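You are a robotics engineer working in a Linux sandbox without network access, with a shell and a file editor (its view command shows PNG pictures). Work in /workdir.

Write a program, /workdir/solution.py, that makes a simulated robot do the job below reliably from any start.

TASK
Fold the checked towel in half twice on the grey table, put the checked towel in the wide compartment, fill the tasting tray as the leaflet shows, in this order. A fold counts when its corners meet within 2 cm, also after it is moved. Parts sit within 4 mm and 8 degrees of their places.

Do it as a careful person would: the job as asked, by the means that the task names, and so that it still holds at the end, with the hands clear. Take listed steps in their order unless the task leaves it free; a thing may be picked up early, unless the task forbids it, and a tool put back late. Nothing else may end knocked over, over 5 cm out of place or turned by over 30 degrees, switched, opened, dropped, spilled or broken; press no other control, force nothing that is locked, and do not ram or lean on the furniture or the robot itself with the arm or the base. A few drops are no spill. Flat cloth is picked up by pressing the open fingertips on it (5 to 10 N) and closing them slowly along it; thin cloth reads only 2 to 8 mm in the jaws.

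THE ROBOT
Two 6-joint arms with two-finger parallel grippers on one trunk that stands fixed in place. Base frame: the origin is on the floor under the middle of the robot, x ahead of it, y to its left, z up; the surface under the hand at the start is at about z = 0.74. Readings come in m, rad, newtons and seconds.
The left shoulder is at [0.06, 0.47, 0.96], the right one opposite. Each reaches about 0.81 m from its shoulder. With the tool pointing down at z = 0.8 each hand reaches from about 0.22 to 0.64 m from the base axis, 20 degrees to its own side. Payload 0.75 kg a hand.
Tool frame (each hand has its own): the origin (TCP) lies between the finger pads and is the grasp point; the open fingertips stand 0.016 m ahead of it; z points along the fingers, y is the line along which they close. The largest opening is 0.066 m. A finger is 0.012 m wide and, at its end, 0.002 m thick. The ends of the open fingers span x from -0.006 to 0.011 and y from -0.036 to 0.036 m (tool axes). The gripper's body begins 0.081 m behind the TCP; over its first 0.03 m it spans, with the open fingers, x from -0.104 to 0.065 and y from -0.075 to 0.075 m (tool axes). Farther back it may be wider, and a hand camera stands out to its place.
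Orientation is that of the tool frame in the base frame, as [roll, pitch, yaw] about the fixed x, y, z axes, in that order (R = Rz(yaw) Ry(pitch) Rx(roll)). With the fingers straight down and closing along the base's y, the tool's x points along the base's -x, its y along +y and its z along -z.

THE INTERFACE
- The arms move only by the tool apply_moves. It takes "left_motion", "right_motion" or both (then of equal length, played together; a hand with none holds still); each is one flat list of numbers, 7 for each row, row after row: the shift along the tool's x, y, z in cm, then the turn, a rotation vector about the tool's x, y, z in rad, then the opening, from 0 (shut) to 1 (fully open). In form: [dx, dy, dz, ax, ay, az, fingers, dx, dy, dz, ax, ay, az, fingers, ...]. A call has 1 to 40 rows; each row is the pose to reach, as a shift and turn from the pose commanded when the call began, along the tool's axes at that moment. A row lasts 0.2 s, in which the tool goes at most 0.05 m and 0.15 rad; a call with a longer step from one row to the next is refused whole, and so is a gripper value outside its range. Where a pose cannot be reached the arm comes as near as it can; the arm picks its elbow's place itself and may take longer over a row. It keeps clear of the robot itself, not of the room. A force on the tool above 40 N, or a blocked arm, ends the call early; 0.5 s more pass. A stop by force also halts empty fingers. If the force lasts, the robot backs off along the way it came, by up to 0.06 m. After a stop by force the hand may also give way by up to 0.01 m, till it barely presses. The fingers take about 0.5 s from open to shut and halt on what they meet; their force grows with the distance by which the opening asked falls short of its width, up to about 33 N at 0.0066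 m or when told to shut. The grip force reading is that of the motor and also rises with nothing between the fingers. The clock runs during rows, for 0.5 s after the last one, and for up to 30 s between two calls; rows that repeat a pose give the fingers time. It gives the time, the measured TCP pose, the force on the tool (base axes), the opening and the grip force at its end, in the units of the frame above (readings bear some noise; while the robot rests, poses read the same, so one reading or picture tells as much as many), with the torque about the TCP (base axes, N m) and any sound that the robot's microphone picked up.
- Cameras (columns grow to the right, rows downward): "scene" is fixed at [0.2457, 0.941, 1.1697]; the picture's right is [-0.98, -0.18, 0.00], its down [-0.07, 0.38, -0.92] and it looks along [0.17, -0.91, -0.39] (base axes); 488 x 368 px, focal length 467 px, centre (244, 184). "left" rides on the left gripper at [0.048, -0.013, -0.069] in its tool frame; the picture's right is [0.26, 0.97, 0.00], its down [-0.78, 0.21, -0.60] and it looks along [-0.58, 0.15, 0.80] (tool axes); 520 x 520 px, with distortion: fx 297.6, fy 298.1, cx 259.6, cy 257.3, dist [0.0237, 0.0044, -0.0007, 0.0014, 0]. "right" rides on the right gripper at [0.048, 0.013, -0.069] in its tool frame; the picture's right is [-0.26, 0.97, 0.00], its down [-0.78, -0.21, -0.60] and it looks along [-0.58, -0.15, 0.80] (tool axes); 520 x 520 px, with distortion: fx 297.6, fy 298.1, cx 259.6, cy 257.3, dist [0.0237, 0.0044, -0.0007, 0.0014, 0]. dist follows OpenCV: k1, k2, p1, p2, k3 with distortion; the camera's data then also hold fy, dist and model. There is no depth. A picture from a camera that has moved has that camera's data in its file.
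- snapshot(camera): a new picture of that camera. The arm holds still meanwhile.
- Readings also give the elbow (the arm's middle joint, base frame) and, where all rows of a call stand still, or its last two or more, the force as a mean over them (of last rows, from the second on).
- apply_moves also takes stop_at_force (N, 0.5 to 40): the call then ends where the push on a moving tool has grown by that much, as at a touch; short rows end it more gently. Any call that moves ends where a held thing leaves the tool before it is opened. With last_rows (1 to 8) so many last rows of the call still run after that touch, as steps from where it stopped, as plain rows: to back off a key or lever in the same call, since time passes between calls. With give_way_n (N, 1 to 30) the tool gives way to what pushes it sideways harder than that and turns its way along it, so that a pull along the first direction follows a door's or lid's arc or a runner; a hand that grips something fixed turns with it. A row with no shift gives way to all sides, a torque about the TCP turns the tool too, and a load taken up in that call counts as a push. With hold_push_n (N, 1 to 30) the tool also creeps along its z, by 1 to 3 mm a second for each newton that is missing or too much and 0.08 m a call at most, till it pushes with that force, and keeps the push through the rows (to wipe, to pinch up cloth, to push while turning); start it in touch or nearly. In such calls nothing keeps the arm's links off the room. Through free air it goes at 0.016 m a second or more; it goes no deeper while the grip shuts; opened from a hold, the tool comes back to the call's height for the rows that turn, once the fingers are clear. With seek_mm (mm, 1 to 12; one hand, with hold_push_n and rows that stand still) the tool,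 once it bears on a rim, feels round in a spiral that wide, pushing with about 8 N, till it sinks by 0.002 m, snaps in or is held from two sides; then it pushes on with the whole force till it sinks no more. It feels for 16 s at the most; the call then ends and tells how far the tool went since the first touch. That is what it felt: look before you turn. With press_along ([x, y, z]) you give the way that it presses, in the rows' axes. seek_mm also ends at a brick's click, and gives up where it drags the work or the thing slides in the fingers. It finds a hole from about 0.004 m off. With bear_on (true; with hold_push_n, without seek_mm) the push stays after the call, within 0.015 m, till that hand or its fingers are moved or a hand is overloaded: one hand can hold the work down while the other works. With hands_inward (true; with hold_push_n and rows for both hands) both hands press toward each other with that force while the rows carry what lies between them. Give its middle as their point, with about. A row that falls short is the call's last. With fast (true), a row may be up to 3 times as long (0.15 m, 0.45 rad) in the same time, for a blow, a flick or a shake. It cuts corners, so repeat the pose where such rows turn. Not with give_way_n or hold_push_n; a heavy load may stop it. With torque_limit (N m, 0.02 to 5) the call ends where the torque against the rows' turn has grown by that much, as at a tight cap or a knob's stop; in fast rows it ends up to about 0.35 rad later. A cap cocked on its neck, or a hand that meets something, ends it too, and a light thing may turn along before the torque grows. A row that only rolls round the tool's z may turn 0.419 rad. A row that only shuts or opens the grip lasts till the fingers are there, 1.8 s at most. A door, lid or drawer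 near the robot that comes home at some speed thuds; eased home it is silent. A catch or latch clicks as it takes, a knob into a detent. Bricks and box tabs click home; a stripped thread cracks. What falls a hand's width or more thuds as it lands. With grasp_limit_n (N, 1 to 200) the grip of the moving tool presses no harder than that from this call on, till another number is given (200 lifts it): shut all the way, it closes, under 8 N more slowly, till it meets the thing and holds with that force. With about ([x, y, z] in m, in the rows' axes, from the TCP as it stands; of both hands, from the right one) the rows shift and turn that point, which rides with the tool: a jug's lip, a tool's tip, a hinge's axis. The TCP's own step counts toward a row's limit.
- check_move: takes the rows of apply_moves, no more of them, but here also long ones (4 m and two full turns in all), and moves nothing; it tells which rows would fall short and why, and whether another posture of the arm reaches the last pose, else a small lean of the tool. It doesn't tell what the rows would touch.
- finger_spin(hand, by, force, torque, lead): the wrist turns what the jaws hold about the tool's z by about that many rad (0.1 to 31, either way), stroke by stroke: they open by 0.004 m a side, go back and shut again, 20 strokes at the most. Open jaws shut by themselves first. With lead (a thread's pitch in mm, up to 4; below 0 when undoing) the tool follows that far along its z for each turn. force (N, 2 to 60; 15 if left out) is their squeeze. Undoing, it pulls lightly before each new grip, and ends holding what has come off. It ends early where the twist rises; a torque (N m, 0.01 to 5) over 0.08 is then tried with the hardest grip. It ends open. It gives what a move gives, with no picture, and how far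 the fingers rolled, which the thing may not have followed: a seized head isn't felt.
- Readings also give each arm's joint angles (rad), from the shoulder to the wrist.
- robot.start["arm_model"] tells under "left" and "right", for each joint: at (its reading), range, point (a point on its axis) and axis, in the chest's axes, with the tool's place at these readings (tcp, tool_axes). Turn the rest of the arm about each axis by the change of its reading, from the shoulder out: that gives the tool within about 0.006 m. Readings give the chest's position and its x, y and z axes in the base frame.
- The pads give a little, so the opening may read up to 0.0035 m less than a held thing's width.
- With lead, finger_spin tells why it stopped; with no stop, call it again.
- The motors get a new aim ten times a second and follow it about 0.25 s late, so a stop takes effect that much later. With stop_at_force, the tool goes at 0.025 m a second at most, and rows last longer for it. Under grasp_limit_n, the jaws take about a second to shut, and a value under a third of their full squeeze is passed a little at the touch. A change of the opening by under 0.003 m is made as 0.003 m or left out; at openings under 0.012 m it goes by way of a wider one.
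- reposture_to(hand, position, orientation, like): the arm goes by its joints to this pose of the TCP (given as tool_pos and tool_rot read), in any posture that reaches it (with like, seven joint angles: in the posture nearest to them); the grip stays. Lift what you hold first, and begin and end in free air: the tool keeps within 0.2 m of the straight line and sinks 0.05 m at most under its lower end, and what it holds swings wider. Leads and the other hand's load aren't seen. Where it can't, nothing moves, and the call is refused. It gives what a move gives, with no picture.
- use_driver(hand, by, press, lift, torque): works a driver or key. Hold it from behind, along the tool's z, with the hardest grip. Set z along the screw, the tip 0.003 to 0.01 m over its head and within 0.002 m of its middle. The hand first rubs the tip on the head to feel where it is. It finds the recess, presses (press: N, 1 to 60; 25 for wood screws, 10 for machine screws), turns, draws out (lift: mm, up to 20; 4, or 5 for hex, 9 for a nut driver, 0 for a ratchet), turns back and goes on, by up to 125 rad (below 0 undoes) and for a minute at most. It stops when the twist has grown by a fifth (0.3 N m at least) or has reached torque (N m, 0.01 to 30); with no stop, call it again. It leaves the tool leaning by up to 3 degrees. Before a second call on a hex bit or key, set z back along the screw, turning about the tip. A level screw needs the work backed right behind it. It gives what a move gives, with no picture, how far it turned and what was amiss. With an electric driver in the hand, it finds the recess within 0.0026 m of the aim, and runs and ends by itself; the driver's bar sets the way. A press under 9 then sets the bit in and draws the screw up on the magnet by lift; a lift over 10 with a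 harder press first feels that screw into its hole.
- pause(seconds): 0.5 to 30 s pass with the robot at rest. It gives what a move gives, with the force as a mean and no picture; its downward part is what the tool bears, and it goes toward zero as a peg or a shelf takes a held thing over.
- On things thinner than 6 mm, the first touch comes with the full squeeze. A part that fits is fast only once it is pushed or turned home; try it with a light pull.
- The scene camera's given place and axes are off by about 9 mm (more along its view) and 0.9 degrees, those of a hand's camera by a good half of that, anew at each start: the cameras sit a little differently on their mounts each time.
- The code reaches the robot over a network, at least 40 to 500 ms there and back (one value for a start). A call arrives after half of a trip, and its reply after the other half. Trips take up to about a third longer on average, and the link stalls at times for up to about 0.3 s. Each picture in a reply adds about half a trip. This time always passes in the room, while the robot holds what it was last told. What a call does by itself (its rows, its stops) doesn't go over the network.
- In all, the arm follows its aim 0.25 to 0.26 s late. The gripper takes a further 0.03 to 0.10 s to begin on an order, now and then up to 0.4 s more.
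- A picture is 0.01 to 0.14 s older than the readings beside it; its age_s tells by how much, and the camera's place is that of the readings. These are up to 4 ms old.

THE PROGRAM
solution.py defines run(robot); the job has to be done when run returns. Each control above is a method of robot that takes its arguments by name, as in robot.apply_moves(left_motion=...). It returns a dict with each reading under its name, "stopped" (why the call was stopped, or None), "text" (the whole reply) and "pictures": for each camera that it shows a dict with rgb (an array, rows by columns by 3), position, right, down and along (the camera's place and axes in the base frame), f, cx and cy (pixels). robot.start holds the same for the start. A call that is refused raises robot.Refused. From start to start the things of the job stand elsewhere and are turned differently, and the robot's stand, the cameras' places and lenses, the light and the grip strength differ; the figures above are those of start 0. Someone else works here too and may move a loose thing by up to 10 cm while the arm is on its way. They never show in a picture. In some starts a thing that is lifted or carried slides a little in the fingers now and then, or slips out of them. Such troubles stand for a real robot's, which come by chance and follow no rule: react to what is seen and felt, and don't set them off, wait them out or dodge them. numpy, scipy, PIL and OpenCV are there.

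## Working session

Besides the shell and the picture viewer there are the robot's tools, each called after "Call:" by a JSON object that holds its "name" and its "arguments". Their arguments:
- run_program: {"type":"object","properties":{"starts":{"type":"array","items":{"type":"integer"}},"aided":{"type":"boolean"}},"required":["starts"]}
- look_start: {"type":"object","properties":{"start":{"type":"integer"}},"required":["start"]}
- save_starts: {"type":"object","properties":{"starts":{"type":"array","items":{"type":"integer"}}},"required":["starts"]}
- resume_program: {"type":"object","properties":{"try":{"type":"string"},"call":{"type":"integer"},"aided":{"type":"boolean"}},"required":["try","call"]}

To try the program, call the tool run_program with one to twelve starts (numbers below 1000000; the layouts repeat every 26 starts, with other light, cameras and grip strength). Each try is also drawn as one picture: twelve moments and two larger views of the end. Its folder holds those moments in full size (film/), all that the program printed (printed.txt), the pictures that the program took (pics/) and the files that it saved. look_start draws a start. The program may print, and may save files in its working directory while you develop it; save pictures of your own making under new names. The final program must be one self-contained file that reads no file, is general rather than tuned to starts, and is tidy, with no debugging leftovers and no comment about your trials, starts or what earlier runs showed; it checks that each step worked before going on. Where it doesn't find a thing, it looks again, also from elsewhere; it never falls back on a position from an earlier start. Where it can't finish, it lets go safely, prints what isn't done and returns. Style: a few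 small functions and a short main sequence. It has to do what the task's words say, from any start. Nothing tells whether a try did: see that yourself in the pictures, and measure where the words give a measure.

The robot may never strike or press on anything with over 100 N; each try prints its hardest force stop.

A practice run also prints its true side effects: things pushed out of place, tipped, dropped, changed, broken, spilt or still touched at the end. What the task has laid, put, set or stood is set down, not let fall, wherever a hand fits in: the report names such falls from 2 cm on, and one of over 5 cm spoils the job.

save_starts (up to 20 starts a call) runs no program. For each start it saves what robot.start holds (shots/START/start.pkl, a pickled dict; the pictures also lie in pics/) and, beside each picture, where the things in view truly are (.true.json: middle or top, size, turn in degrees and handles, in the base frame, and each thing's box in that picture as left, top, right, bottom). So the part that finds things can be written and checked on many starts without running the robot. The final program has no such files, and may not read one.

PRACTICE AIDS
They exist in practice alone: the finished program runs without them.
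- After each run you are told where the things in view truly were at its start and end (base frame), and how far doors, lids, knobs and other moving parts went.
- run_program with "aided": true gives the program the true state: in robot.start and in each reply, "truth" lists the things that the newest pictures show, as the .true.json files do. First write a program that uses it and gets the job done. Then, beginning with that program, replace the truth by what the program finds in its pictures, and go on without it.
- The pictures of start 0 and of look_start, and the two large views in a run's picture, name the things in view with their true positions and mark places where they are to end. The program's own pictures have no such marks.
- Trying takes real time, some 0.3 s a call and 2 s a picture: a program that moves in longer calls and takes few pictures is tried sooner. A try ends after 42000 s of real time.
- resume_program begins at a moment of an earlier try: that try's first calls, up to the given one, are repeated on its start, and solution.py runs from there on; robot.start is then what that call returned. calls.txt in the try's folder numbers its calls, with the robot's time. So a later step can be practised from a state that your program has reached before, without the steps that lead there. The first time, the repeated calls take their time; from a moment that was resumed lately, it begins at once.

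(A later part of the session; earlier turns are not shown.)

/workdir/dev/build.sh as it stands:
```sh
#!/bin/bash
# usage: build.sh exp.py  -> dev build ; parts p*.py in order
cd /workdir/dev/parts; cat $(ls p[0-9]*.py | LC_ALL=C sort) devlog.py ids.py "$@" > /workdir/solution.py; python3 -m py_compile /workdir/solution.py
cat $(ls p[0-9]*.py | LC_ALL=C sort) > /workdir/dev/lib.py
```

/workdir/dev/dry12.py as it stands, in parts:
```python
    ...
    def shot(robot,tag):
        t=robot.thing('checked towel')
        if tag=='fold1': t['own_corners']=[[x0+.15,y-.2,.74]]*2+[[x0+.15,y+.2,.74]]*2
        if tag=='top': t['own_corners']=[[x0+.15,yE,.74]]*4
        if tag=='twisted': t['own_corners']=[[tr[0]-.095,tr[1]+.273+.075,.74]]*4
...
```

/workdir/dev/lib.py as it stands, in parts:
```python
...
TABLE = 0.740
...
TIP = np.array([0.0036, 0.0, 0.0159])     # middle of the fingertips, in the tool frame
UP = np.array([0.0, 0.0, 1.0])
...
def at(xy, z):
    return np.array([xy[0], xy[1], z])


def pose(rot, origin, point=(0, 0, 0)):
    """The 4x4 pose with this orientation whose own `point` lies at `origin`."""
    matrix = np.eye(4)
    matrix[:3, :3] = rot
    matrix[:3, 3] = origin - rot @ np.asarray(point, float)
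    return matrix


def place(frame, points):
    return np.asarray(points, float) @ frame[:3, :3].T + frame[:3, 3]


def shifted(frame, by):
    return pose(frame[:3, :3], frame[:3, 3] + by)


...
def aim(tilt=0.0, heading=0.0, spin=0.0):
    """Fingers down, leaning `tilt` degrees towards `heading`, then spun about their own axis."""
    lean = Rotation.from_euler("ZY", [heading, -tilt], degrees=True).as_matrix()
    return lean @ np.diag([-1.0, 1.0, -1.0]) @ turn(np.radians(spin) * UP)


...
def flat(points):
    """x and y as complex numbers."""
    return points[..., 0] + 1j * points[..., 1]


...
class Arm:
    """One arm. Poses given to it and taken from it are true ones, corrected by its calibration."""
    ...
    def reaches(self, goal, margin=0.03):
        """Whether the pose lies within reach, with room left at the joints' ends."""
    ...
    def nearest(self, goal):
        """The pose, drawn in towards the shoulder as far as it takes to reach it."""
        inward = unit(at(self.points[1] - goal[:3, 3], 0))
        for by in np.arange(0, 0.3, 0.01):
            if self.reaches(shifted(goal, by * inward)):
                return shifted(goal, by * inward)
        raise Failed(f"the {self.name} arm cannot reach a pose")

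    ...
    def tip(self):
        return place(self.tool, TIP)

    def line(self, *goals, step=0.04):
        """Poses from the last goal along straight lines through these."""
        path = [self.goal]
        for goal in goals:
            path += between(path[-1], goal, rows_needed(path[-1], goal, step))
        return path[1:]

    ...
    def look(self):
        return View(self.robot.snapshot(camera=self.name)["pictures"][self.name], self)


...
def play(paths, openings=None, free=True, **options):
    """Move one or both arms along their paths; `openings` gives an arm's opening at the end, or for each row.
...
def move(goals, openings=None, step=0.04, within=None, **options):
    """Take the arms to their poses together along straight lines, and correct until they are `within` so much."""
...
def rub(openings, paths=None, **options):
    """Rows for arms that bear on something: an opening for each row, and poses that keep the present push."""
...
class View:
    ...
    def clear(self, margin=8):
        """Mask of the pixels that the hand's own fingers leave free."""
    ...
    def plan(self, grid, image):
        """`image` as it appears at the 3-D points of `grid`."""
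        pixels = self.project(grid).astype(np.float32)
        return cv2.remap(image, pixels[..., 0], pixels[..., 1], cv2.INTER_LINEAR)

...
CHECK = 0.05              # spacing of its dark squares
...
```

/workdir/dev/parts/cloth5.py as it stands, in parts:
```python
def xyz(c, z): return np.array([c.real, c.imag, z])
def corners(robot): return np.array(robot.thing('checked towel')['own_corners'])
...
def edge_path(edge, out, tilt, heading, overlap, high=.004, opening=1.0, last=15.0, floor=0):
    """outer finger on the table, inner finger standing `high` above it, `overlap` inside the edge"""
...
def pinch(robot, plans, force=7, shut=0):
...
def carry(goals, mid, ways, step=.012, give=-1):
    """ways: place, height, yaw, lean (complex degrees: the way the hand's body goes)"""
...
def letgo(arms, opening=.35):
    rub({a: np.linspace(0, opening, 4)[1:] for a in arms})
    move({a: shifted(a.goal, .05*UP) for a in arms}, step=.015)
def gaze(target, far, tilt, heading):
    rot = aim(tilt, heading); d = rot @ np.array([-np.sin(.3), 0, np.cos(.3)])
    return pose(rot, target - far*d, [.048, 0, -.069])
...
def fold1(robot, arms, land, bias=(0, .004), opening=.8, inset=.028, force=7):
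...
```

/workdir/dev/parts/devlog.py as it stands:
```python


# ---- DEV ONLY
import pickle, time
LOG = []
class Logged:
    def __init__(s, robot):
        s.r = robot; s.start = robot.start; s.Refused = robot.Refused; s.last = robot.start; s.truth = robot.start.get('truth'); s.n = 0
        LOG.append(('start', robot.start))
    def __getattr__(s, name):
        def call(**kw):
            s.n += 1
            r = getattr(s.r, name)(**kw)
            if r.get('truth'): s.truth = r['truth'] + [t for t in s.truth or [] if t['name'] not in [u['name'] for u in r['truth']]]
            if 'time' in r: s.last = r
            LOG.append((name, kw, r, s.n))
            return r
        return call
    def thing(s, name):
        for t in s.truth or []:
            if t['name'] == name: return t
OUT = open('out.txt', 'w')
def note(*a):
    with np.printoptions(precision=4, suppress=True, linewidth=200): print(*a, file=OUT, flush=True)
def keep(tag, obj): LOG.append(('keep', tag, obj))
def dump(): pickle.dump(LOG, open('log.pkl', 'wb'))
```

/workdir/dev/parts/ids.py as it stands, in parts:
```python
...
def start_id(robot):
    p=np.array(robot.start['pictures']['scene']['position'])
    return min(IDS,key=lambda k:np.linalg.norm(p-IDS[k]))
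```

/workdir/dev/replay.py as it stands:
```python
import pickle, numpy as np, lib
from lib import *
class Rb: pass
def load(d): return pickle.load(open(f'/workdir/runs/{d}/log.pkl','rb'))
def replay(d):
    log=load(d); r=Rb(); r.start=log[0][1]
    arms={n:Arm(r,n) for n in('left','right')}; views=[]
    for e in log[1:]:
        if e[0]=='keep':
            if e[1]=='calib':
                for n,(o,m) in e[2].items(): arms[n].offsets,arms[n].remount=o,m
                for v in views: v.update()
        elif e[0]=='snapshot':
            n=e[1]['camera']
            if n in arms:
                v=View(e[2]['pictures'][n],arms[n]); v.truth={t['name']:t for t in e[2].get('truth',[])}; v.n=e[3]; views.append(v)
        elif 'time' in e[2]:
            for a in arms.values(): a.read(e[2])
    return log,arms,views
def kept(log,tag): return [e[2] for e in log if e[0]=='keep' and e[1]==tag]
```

View /workdir/dev/m.png

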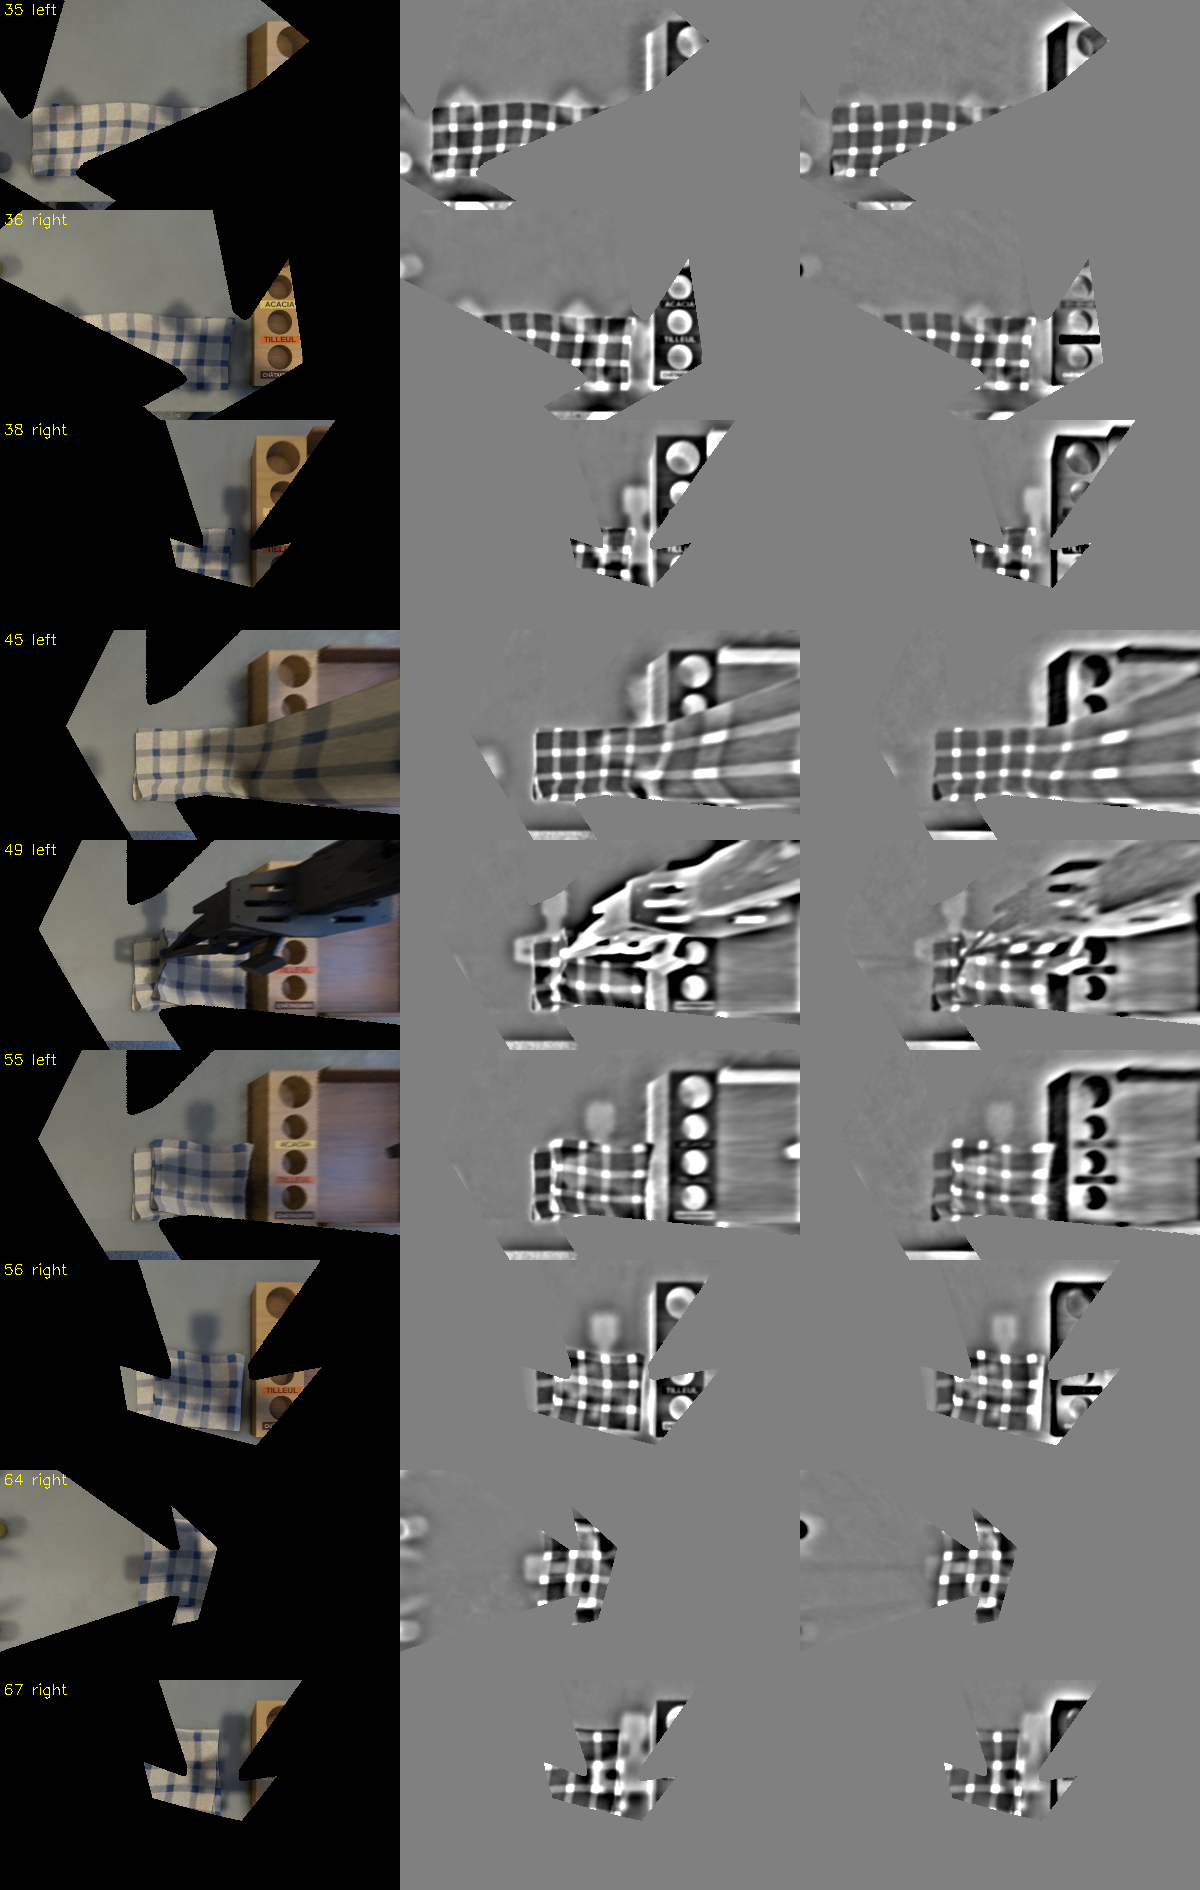

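```bash
cd /workdir/dev; cat > parts/p5_checks.py <<'EOF'


CELL = 0.002


def stripe_plan(views, grid):
    """How much darker and bluer than its surroundings each point of the grid looks, and how well it is seen."""
    total, weight = np.zeros((2, *grid.shape[:2]), np.float32)
    for view in views:
        logs = view.plan(grid, view.logs)
        seen = view.plan(grid, view.clear().astype(np.float32)) > 0.99
        seen &= (grid - view.camera[:3, 3]) @ view.camera[:3, 2] > 0.03
        if seen.sum() < 100:
            continue
        black = logs.max(2) < np.percentile(logs.max(2)[seen], 70) - 0.85
        wooden = logs[..., 0] - logs[..., 2] > np.median((logs[..., 0] - logs[..., 2])[seen]) + 0.35
        seen = (seen & ~ndimage.binary_dilation(black | wooden, iterations=2)).astype(np.float32)
        blur = lambda image, by: cv2.GaussianBlur(image * seen, (0, 0), by) / (cv2.GaussianBlur(seen, (0, 0), by) + 1e-4)
        tone = logs[..., 2] - 1.5 * logs[..., 0]
        total += seen * np.clip((blur(tone, 1) - blur(tone, 9)) / 0.15, -1.5, 3)
        weight += seen
    return total / np.maximum(weight, 1), np.minimum(weight, 1)


def find_checks(views, corner, way, span, margin, z, reach=0.03, turns=8):
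    """Find a flat piece of the towel's pattern near where its `corner` and its direction `way` are expected.

    The piece covers the places corner + way * (a + 1j * b) between the two complex numbers of `span`; a dark square
    lies at a + 1j * b = `margin`. Gives corner, way, and the share of the piece that is seen and fits.
    """
    middle = (span[0] + span[1]) / 2
    half = int(abs(span[1] - middle) / CELL) + 2
    more = int(reach / CELL)
    steps = CELL * np.arange(-half - more, half + more + 1)
    offsets = steps[:, None] + 1j * steps[None]
    places = corner + way * middle + offsets
    stripes, seen = stripe_plan(views, np.stack([places.real, places.imag, np.full(places.shape, z)], -1))
    stripe = lambda t: np.clip((0.007 - abs((t + CHECK / 2) % CHECK - CHECK / 2)) / 0.005 + 0.5, 0, 1)
    best = (-np.inf,)
    for turned in way * np.exp(1j * np.radians(np.arange(-turns, turns + 0.1, 1.0))):
        own = offsets[more:-more, more:-more] / turned
        within = (abs(own.real) < abs((span[1] - middle).real)) & (abs(own.imag) < abs((span[1] - middle).imag))
        one, other = stripe((own + middle - margin).real), stripe((own + middle - margin).imag)
        model = (within * (one + other + one * other - 0.64)).astype(np.float32)
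        score = cv2.matchTemplate(stripes, model, cv2.TM_CCORR) - 0.3 * cv2.matchTemplate(seen, model ** 2, cv2.TM_CCORR)
        i, j = np.unravel_index(score.argmax(), score.shape)
        found = places[i + half, j + half] - turned * middle, turned, score[i, j] / (0.7 * (model ** 2).sum())
        best = max(best, (score[i, j], found), key=lambda pair: pair[0])
    return best[1]
EOF
./build.sh cloth5.py exp13.py
cat > lat1.py <<'EOF'
import sys,time
from replay import *
for s in [0,1,2,3,4,7,8,9,10,11,12,16]:
    log,arms,views=replay(f'016_start{s}')
    g=kept(log,'gauge')[0]; V=views[14:]
    f=lambda tag: flat(kept(log,tag)[0])+g if kept(log,tag) else None
    mm=lambda c:f'({c.real*1000:4.0f},{c.imag*1000:4.0f})'
    c=f('fold1'); t=time.time(); out=f'{s:2} '
    r=find_checks(V[:2],c[1]+.01-.01j,1,(0,-.145+.15j),-.043+.007j,.746); out+=f'right {mm(r[0]-c[1])} {np.degrees(np.angle(r[1])):3.0f} q{r[2]:.2f} '
    r=find_checks(V[:2],c[2]+.01-.01j,1,(0,-.145-.15j),-.043-.043j,.746); out+=f'left {mm(r[0]-c[2])} {np.degrees(np.angle(r[1])):3.0f} q{r[2]:.2f} '
    Lv=[v for v in V[2:] if v.arm.name=='left']; Rv=[v for v in V[2:] if v.arm.name=='right']
    if f('top') is not None:
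        c=f('top'); r=find_checks(Lv[:1],c[2]+.01-.01j,1,(0,-.145-.13j),-.043-.043j,.746); out+=f'| top {mm(r[0]-c[2])} {np.degrees(np.angle(r[1])):3.0f} q{r[2]:.2f} '
        c=f('fold2'); r=find_checks(Lv[1:2],c[0],1,(-.07j,-.145-.18j),-.007-.007j,.752); out+=f'| down {mm(r[0]-c[0])} {np.degrees(np.angle(r[1])):3.0f} q{r[2]:.2f} '
        r=find_checks(Lv[2:3],c[0],1,(0,-.145-.18j),-.007-.007j,.752); out+=f'| after L {mm(r[0]-c[0])} {np.degrees(np.angle(r[1])):3.0f} q{r[2]:.2f} '
        rv=[v for v in Rv if v.n==Lv[2].n+1]
        r=find_checks(rv,c[0],1,(0,-.145-.18j),-.007-.007j,.752); out+=f'R {mm(r[0]-c[0])} {np.degrees(np.angle(r[1])):3.0f} q{r[2]:.2f} '
    print(out, round(time.time()-t,1))
EOF
python3 lat1.py
```

```text
 0 right (  -3,  -1)  -4 q1.13 left (   7,  -1)  -2 q1.27 | top (   1,   1)  -7 q1.15 | down ( -41, -10)   5 q0.10 | after L ( -21,  20)  -6 q-0.03 R (   5, -21)   8 q0.02  0.4
 1 right (  -3,  -0)  -5 q1.14 left (   4,   4)   0 q1.17 | top (  -2,   9)  -8 q1.00 | down ( -13, -41)  -8 q-0.10 | after L ( -40,  -3)   6 q-0.09 R (   4,  15)  -8 q0.03  0.4
 2 right (  -1,   3)  -4 q1.23 left (   4,   2)   0 q1.15 | top (   2,   2)   0 q1.18 | down ( -32, -11)   8 q0.02 | after L (  -0,   1)  -1 q0.34 R (  -2,  -6)   0 q0.92  0.4
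 3 right (  -2,   0)  -3 q1.30 left (   5,   1)  -2 q1.29 | top (  -2,   9)  -8 q0.86 | down (   4,  11)   1 q0.09 | after L (  30,   7)  -8 q-0.02 R (  -9,  11)   8 q0.02  0.4
 4 right (  -2,   4)  -3 q1.12 left (   6,   4)   0 q1.20 | top (  44,   7)  -8 q0.54 | down (  20,  -5)   1 q-0.06 | after L (  -0, -11)  -8 q-0.18 R ( -15,  12)   2 q0.02  0.4
 7 right (   1,   1)  -4 q1.29 left (   3,   1)  -2 q1.20 | top (  -2,   7)  -8 q0.98 | down (  19, -14)   5 q-0.20 | after L (   7, -17)  -2 q-0.05 R (  15, -21)   8 q0.02  0.4
 8 right (  -0,   2)  -3 q1.26 left (   6,   2)   0 q1.14 | top (   6,   2)   0 q1.20 | down (  -8,   1)  -1 q0.58 | after L (   0,   1)  -4 q0.81 R (  -3,  -4)  -3 q0.95  0.4
 9 right (   1,   1)  -1 q1.35 left (   6,   2)   0 q1.14 | top (   4,   5)  -4 q1.09 | down ( -24,  23)   8 q-0.17 | after L (   6,  -1)  -8 q-0.09 R (  10,   1)  -8 q0.04  0.4
10 right (   1,   1)  -4 q1.24 left (   3,   1)  -2 q1.23 | top (  -2,   9)  -8 q0.96 | down (  -8, -19)   8 q-0.06 | after L (   2,  -3)  -8 q-0.11 R (   3,  -1)   8 q0.08  0.4
11 right (  -1,   1)  -1 q1.38 left (   5,   1)   1 q1.28 | top (   1,   3)   1 q1.25 | down (   4,  -9)  -2 q0.16 | after L ( -25,   3)   8 q0.22 R (  -9,  -2)   3 q0.39  0.3
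12 right (  -1,   1)  -4 q1.21 left (   5,  -1)  -2 q1.23 | top (   1,   3)  -1 q1.07 | down ( -28,  25)   8 q0.07 | after L (  -3, -27)  -2 q0.14 R (  -0,  17)  -1 q0.37  0.3
16 right (  -1,   1)   2 q1.26 left (   6,   2)   3 q1.28 | top (   3,   3)   1 q1.39 | down (  17, -27)  -8 q0.41 | after L (  -0,   1)  -1 q0.36 R (   3,  -7)  -2 q0.86  0.3
```

```bash
cd /workdir/dev
cat > parts/exp14.py <<'EOF'
#  flip (overlap, high, opening, inset, lean, wipe), transfer (kind, overlap, high, opening)
VARS = {0:((.050,.004,.95,.055,15,0),('H',.050,.008,.95)), 1:((.056,.004,1,.055,15,0),('O',.052,.008,1)),
        2:((.050,.003,.95,.070,15,0),('S',.030,.006,.8)), 4:((.056,.003,1,.070,0,0),('H',.056,.006,1)),
        7:((.050,.004,.95,.070,0,1),('P',.052,.007,1)), 8:((.056,.004,1,.070,15,1),('S',.036,.005,.85)),
        10:((.050,.003,.95,.055,0,0),('O',.056,.006,1)), 11:((.056,.003,1,.055,15,0),('H',.052,.007,1)),
        12:((.053,.002,1,.062,15,0),('O',.050,.007,.95)), 16:((.053,.005,1,.062,0,0),('H',.056,.008,1)),
        3:((.053,.004,1,.062,15,1),('S',.030,.007,.8)), 9:((.053,.004,1,.062,0,0),('P',.056,.006,1))}
deg = lambda w: float(np.degrees(np.angle(w)))
def seen(robot, tag, r, k, gauge):
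    e = r[0] - gauge - flat(corners(robot))[k]; note('  see', tag, np.round(1000*e), round(deg(r[1])), round(float(r[2]), 2)); return r
def least_tilt(R, spot, heading, z=.755):
    return next(t for t in range(0, 42, 3) if t > 38 or R.reaches(pose(aim(t, heading), xyz(spot, z), TIP)))
def flip(robot, arms, gauge, tray, x0, y, views, overlap, high, opening, inset, lean, wipe):
    L, R = arms
    c1, way, q = seen(robot, 'right', find_checks(views, x0+.147+y-.2j, 1, (0, -.145+.15j), -.043+.007j, .746), 1, gauge)
    end = c1 - inset*way; yE = max(tray.imag+.148+.222, .0)
    move({R: shifted(edge_path(end, -1j*way, 0, deg(way), overlap)[0][0], .05*UP), L: L.nearest(gaze(xyz(end+.33j, .745), .26, 10, -60))}, {L: 1, R: 1})
    goals = pinch(robot, {R: edge_path(end, -1j*way, 0, deg(way), overlap, high, opening)}, 7)
    goals = {R: shifted(goals[R], at(R.tip - place(goals[R], TIP), 0))}
    mid = flat(place(goals[R], TIP)); x = mid.real; yaw = -deg(way)
    carry(goals, mid, [(mid+.01j, .06, yaw), (mid-.02j, .19, yaw), (x+(yE-.295)*1j, .19, yaw), (x+(yE-.20)*1j, .17, yaw, lean*1j)], step=.02)
    move({L: L.nearest(gaze(xyz(end.real+(yE-.03)*1j, .745), .30, 25, -75))}); v = L.look(); R.look(); shot(robot, 'top')
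    c2, way2, q = seen(robot, 'left', find_checks([v], x+inset+yE*1j, 1, (0, -.145-.13j), -.043-.043j, .746, .04), 2, gauge)
    note('  apex', round(robot.thing('checked towel')['top_z'] - R.tip[2], 4))
    move({L: shifted(L.goal, np.array([0, .06, .02]))})
    yaw += deg(way2); goal = c2 - .003 - inset*way2 - .022j; lean = lean*1j
    for k in range(2):
        carry(goals, mid, [(goal-.10j*way2, .105, yaw, lean), (goal-.03j*way2, .04, yaw, lean), (goal, .014, yaw, lean)], give=-1j)
        vl, vr = L.look(), R.look(); shot(robot, 'down'); note('  at', np.round(1000*(flat(R.tip)-goal)), np.round(1000*(flat(R.tip)-gauge)))
        guess = goal + inset*way2 + .03j
        rs = [seen(robot, t, find_checks(vs, guess, way2, (-.05j, -.145-.17j), -.007-.007j, .751, .024), 0, gauge) for t, vs in (('L', [vl]), ('R', [vr]), ('LR', [vl, vr]))]
        c0, _, q = max(rs, key=lambda r: r[2]); e = (c2 - c0).imag; note('  error', round(e, 4))
        if k or q < .3 or abs(e) < .007: break
        carry(goals, mid, [(goal-.035j, .04, yaw, lean), (goal-.115j, .105, yaw, lean), (goal-.17j, .16, yaw, lean)], give=-1j, step=.02); goal += 1j*e
    rub({R: [.2, .4, .6, .6]})
    if wipe: play({R: R.line(R.nearest(shifted(R.goal, np.array([0, .02, .012]))), step=.01)})
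    move({R: R.nearest(shifted(R.goal, np.array([0, -.003, .04])))}, step=.015)
    move({R: R.nearest(pose(aim(-12, 0), xyz(c2-.10j-.09, .90)))}, {R: 1}); vl, vr = L.look(), R.look(); shot(robot, 'fold2')
    move({L: L.nearest(gaze(xyz(tray+.15j+.04, .78), .56, 48, -80))})
    return seen(robot, 'pack', find_checks([vr], c2, way2, (0, -.145-.18j), -.007-.007j, .751), 0, gauge)
def twist(robot, R, gauge, K, way, to, by):
    centre = K + way*(-.072-.097j); first = 0 if by > 0 else 90; by -= deg(way)
    tilt = next(t for t in range(0, 40, 3) if t > 36 or R.reaches(pose(aim(t, first), xyz(centre+.02j, .78), TIP)) and R.reaches(pose(aim(t, first+by), xyz(to+.01j, .78), TIP)))
    g = pose(aim(tilt, first), xyz(centre, TABLE+.007), TIP); move({R: shifted(g, .04*UP)}); move({R: g}, step=.006, free=False)
    down = [round(float(v), 3) for v in -g[2, :3]]
    rub({R: [1]*4}, hold_push_n=5, press_along=down)
    via = [pose(aim(tilt, first+by*t), xyz(centre+(to-centre)*t+.02j*np.sin(np.pi*t), TABLE+.007), TIP) for t in np.linspace(0, 1, 17)[1:]]
    rub({R: [1]*16}, {R: via}, hold_push_n=5, press_along=down); move({R: shifted(R.tool, .04*UP)}, step=.015)
    move({R: R.nearest(pose(aim(-12, 0), xyz(to-.02, .90)))}); v = R.look(); shot(robot, 'twisted')
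    way *= np.exp(1j*np.radians(by))
    return seen(robot, 'pack', find_checks([v], to - way*(-.072-.097j), way, (0, -.145-.18j), -.007-.007j, .751, .024, 15), 0, gauge)[:2]
def transfer(robot, arms, gauge, tray, K, way, kind, overlap, high, opening):
    L, R = arms; home = tray-.041j
    if kind in 'SO': K, way = twist(robot, R, gauge, K, way, tray.real + (tray.imag+.148+.125)*1j, 90 if kind == 'S' else -90)
    spot, out = {'S': (-.147-.095j, -1), 'O': (-.09j, 1), 'P': (-.09j, 1), 'H': (-.065, 1j)}[kind]
    edge, out = K + way*spot, way*out; heading = (deg(out*1j)+45) % 180 - 45
    tilt = least_tilt(R, edge - out*(overlap-opening*.033)+.005j, heading); note('tilt', tilt)
    plan = edge_path(edge, out, tilt, heading, overlap, high, opening, 22 if kind == 'S' else 15)
    move({R: R.nearest(shifted(plan[0][0], .06*UP))}); R.look()
    goals = pinch(robot, {R: plan}, 7); mid = flat(place(goals[R], TIP)); shot(robot, 'pinched')
    if kind in 'SO':
        yaw = deg(-1j/out); end = home - (.072j if kind == 'S' else .05j)
        carry(goals, mid, [(mid, .065, 0), (end+.05j, .065, yaw)], step=.015); L.look(); shot(robot, 'over')
        carry(goals, mid, [(end, .03, yaw), (end, .022, yaw)], step=.015)
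    elif kind == 'H':
        yaw = deg(-1/out); h = home+.007j
        carry(goals, mid, [(mid-.02j, .06, 0), (mid-.12j, .225, 0), (h+.11, .225, yaw)], step=.025, give=-1j); L.look(); shot(robot, 'over')
        carry(goals, mid, [(h+.115, .185, yaw), (h+.07, .155, yaw), (h-.005, .10, yaw), (h-.06, .045, yaw), (h-.072, .024, yaw)])
    else:
        yaw = deg(-1j/out)
        carry(goals, mid, [(mid-.02, .06, 0), (mid-.06, .175, 0), (home+.10j, .175, yaw)], step=.025, give=-1j); L.look(); shot(robot, 'over')
        carry(goals, mid, [(home+.085j, .14, yaw), (home+.04j, .105, yaw), (home-.03j, .05, yaw), (home-.05j, .024, yaw)])
    shot(robot, 'laid'); letgo([R], .45); move({R: pose(aim(-15, 0), xyz(home-.08, .93))}, {R: 1}); R.look(); shot(robot, 'end')
def run(robot):
    sid = start_id(robot); robot = Logged(robot)
    arms = L, R = Arm(robot, 'left'), Arm(robot, 'right')
    v = VARS[sid]; note(sid, v)
    try:
        gauge, x0, y, tray = fold1(robot, arms, 'B', (0, .003), .8)
        move({a: a.nearest(pose(aim(-10, -30*a.side), xyz(x0+.05+y+a.side*.15j, .90))) for a in arms}, {L: 1, R: 1}); views = [L.look(), R.look()]
        K, way, q = flip(robot, arms, gauge, tray, x0, y, views, *v[0])
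        if q > .3: transfer(robot, arms, gauge, tray, K, way, *v[1])
    except (Failed, robot.Refused) as e:
        import traceback; note(traceback.format_exc()[-700:])
    finally:
        dump()
EOF
./build.sh cloth5.py exp14.py; cat dry12.py; cat fake.py
```

```text
import os,sys; sys.path.insert(0,'/workdir'); os.makedirs('/tmp/dry',exist_ok=True)
from fake import *; from truth import *
os.chdir('/tmp/dry'); import solution as S
S.SAG=S.SAG*0; S.SLACK=S.SLACK*0
for s in (map(int,sys.argv[1:]) if sys.argv[1:] else S.VARS):
    st=start(s); T=truth(s); T.setdefault('tasting tray',dict(name='tasting tray',centre=[.41,-.355,.755])); st['truth']=list(T.values()); c=S.flat(np.array(T['checked towel']['own_corners']))
    S.survey_towel=lambda arms: (lambda p: c[0]+p*(c[1]-c[0])/abs(c[1]-c[0]))
    tr=T['tasting tray']['centre']; x0=tr[0]-.135; y=max(0,tr[1]+.39); yE=tr[1]+.388
    def shot(robot,tag):
        t=robot.thing('checked towel')
        if tag=='fold1': t['own_corners']=[[x0+.15,y-.2,.74]]*2+[[x0+.15,y+.2,.74]]*2
        if tag=='top': t['own_corners']=[[x0+.15,yE,.74]]*4
        if tag=='twisted': t['own_corners']=[[tr[0]-.095,tr[1]+.273+.075,.74]]*4
    S.shot=shot; S.note=lambda *a: print(*a) if 'Trace' in str(a) or 'Failed' in str(a) or a[0]=='tilt' else None
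    r=fake_robot(S,st); S.run(r); print(s,round(r.t),round(x0,3),round(y,3))
"""Dry run of solution.py against a kinematic fake (no pictures): catches typos and reach problems."""
import sys, numpy as np, pickle, importlib.util, os, copy
from scipy.spatial.transform import Rotation
def fake_robot(S, start):
    class Fake:
        class Refused(Exception): pass
        def __init__(s):
            s.start=start; s.arms={n:S.Arm(s,n) for n in('left','right')}; s.state={k:v for k,v in start.items()}; s.t=0
        def apply_moves(s, **kw):
            for n,a in s.arms.items():
                rows=kw.get(n+'_motion')
                if rows is None: continue
                rows=np.array(rows).reshape(-1,7); assert len(rows)<=40
                base=a.forward(a.joints)[0]; prev=np.eye(4)
                for r in rows:
                    f=S.pose(S.turn(r[3:6]),r[:3]/100)
                    assert S.norm(f[:3,3]-prev[:3,3])<.05 and S.norm(S.angle_of(prev[:3,:3].T@f[:3,:3]))<.15, 'step'
                    prev=f; a.joints=a.solve(base@f,a.joints)
                T=a.forward(a.joints)[0]; j=np.zeros(7); j[S.JOINTS]=a.joints
                s.state.update({n+'_tool_pos':T[:3,3],n+'_tool_rot':Rotation.from_matrix(T[:3,:3]).as_euler('xyz'),n+'_joint angles':j,n+'_grip_width':max(.003,rows[-1,6]*.066)})
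            s.t+=len(rows if rows is not None else np.array(kw['left_motion']).reshape(-1,7))*.2+.7
            return dict(s.state,stopped=None,time=s.t)
        def snapshot(s,camera): return dict(pictures=start['pictures'])
    return Fake()
```

```bash
cd /workdir/dev; sed -e 's/    S.shot=shot;/    S.shot=shot; S.find_checks=lambda views,corner,way,*a: (corner,complex(way),1.0);/' -e "s/if tag=='fold1'.*/pass/; /tag=='top'/d; /tag=='twisted'/d" dry12.py > dry14.py; python3 dry14.py; python3 dry14.py 2>&1 | grep -c Trace
```

```text
tilt 0
0 98 0.275 0.035
tilt 0
1 105 0.275 0.035
tilt 0
2 105 0.275 0.035
tilt 0
4 97 0.275 0.035
tilt 0
7 98 0.275 0.035
tilt 0
8 108 0.275 0.035
tilt 0
10 105 0.275 0.035
tilt 0
11 97 0.275 0.035
tilt 0
12 105 0.275 0.035
tilt 0
16 97 0.275 0.035
tilt 0
3 107 0.325 0.035
tilt 0
9 95 0.325 0.035
0
```

```bash
cd /workdir/dev; sed -i "s/    v = VARS\[sid\]; note(sid, v)/    if sid not in VARS: return print(time.ctime())\n    v = VARS[sid]; note(sid, v, time.ctime()[11:19])/" parts/exp14.py; ./build.sh cloth5.py exp14.py
```

```text
(no output)
```

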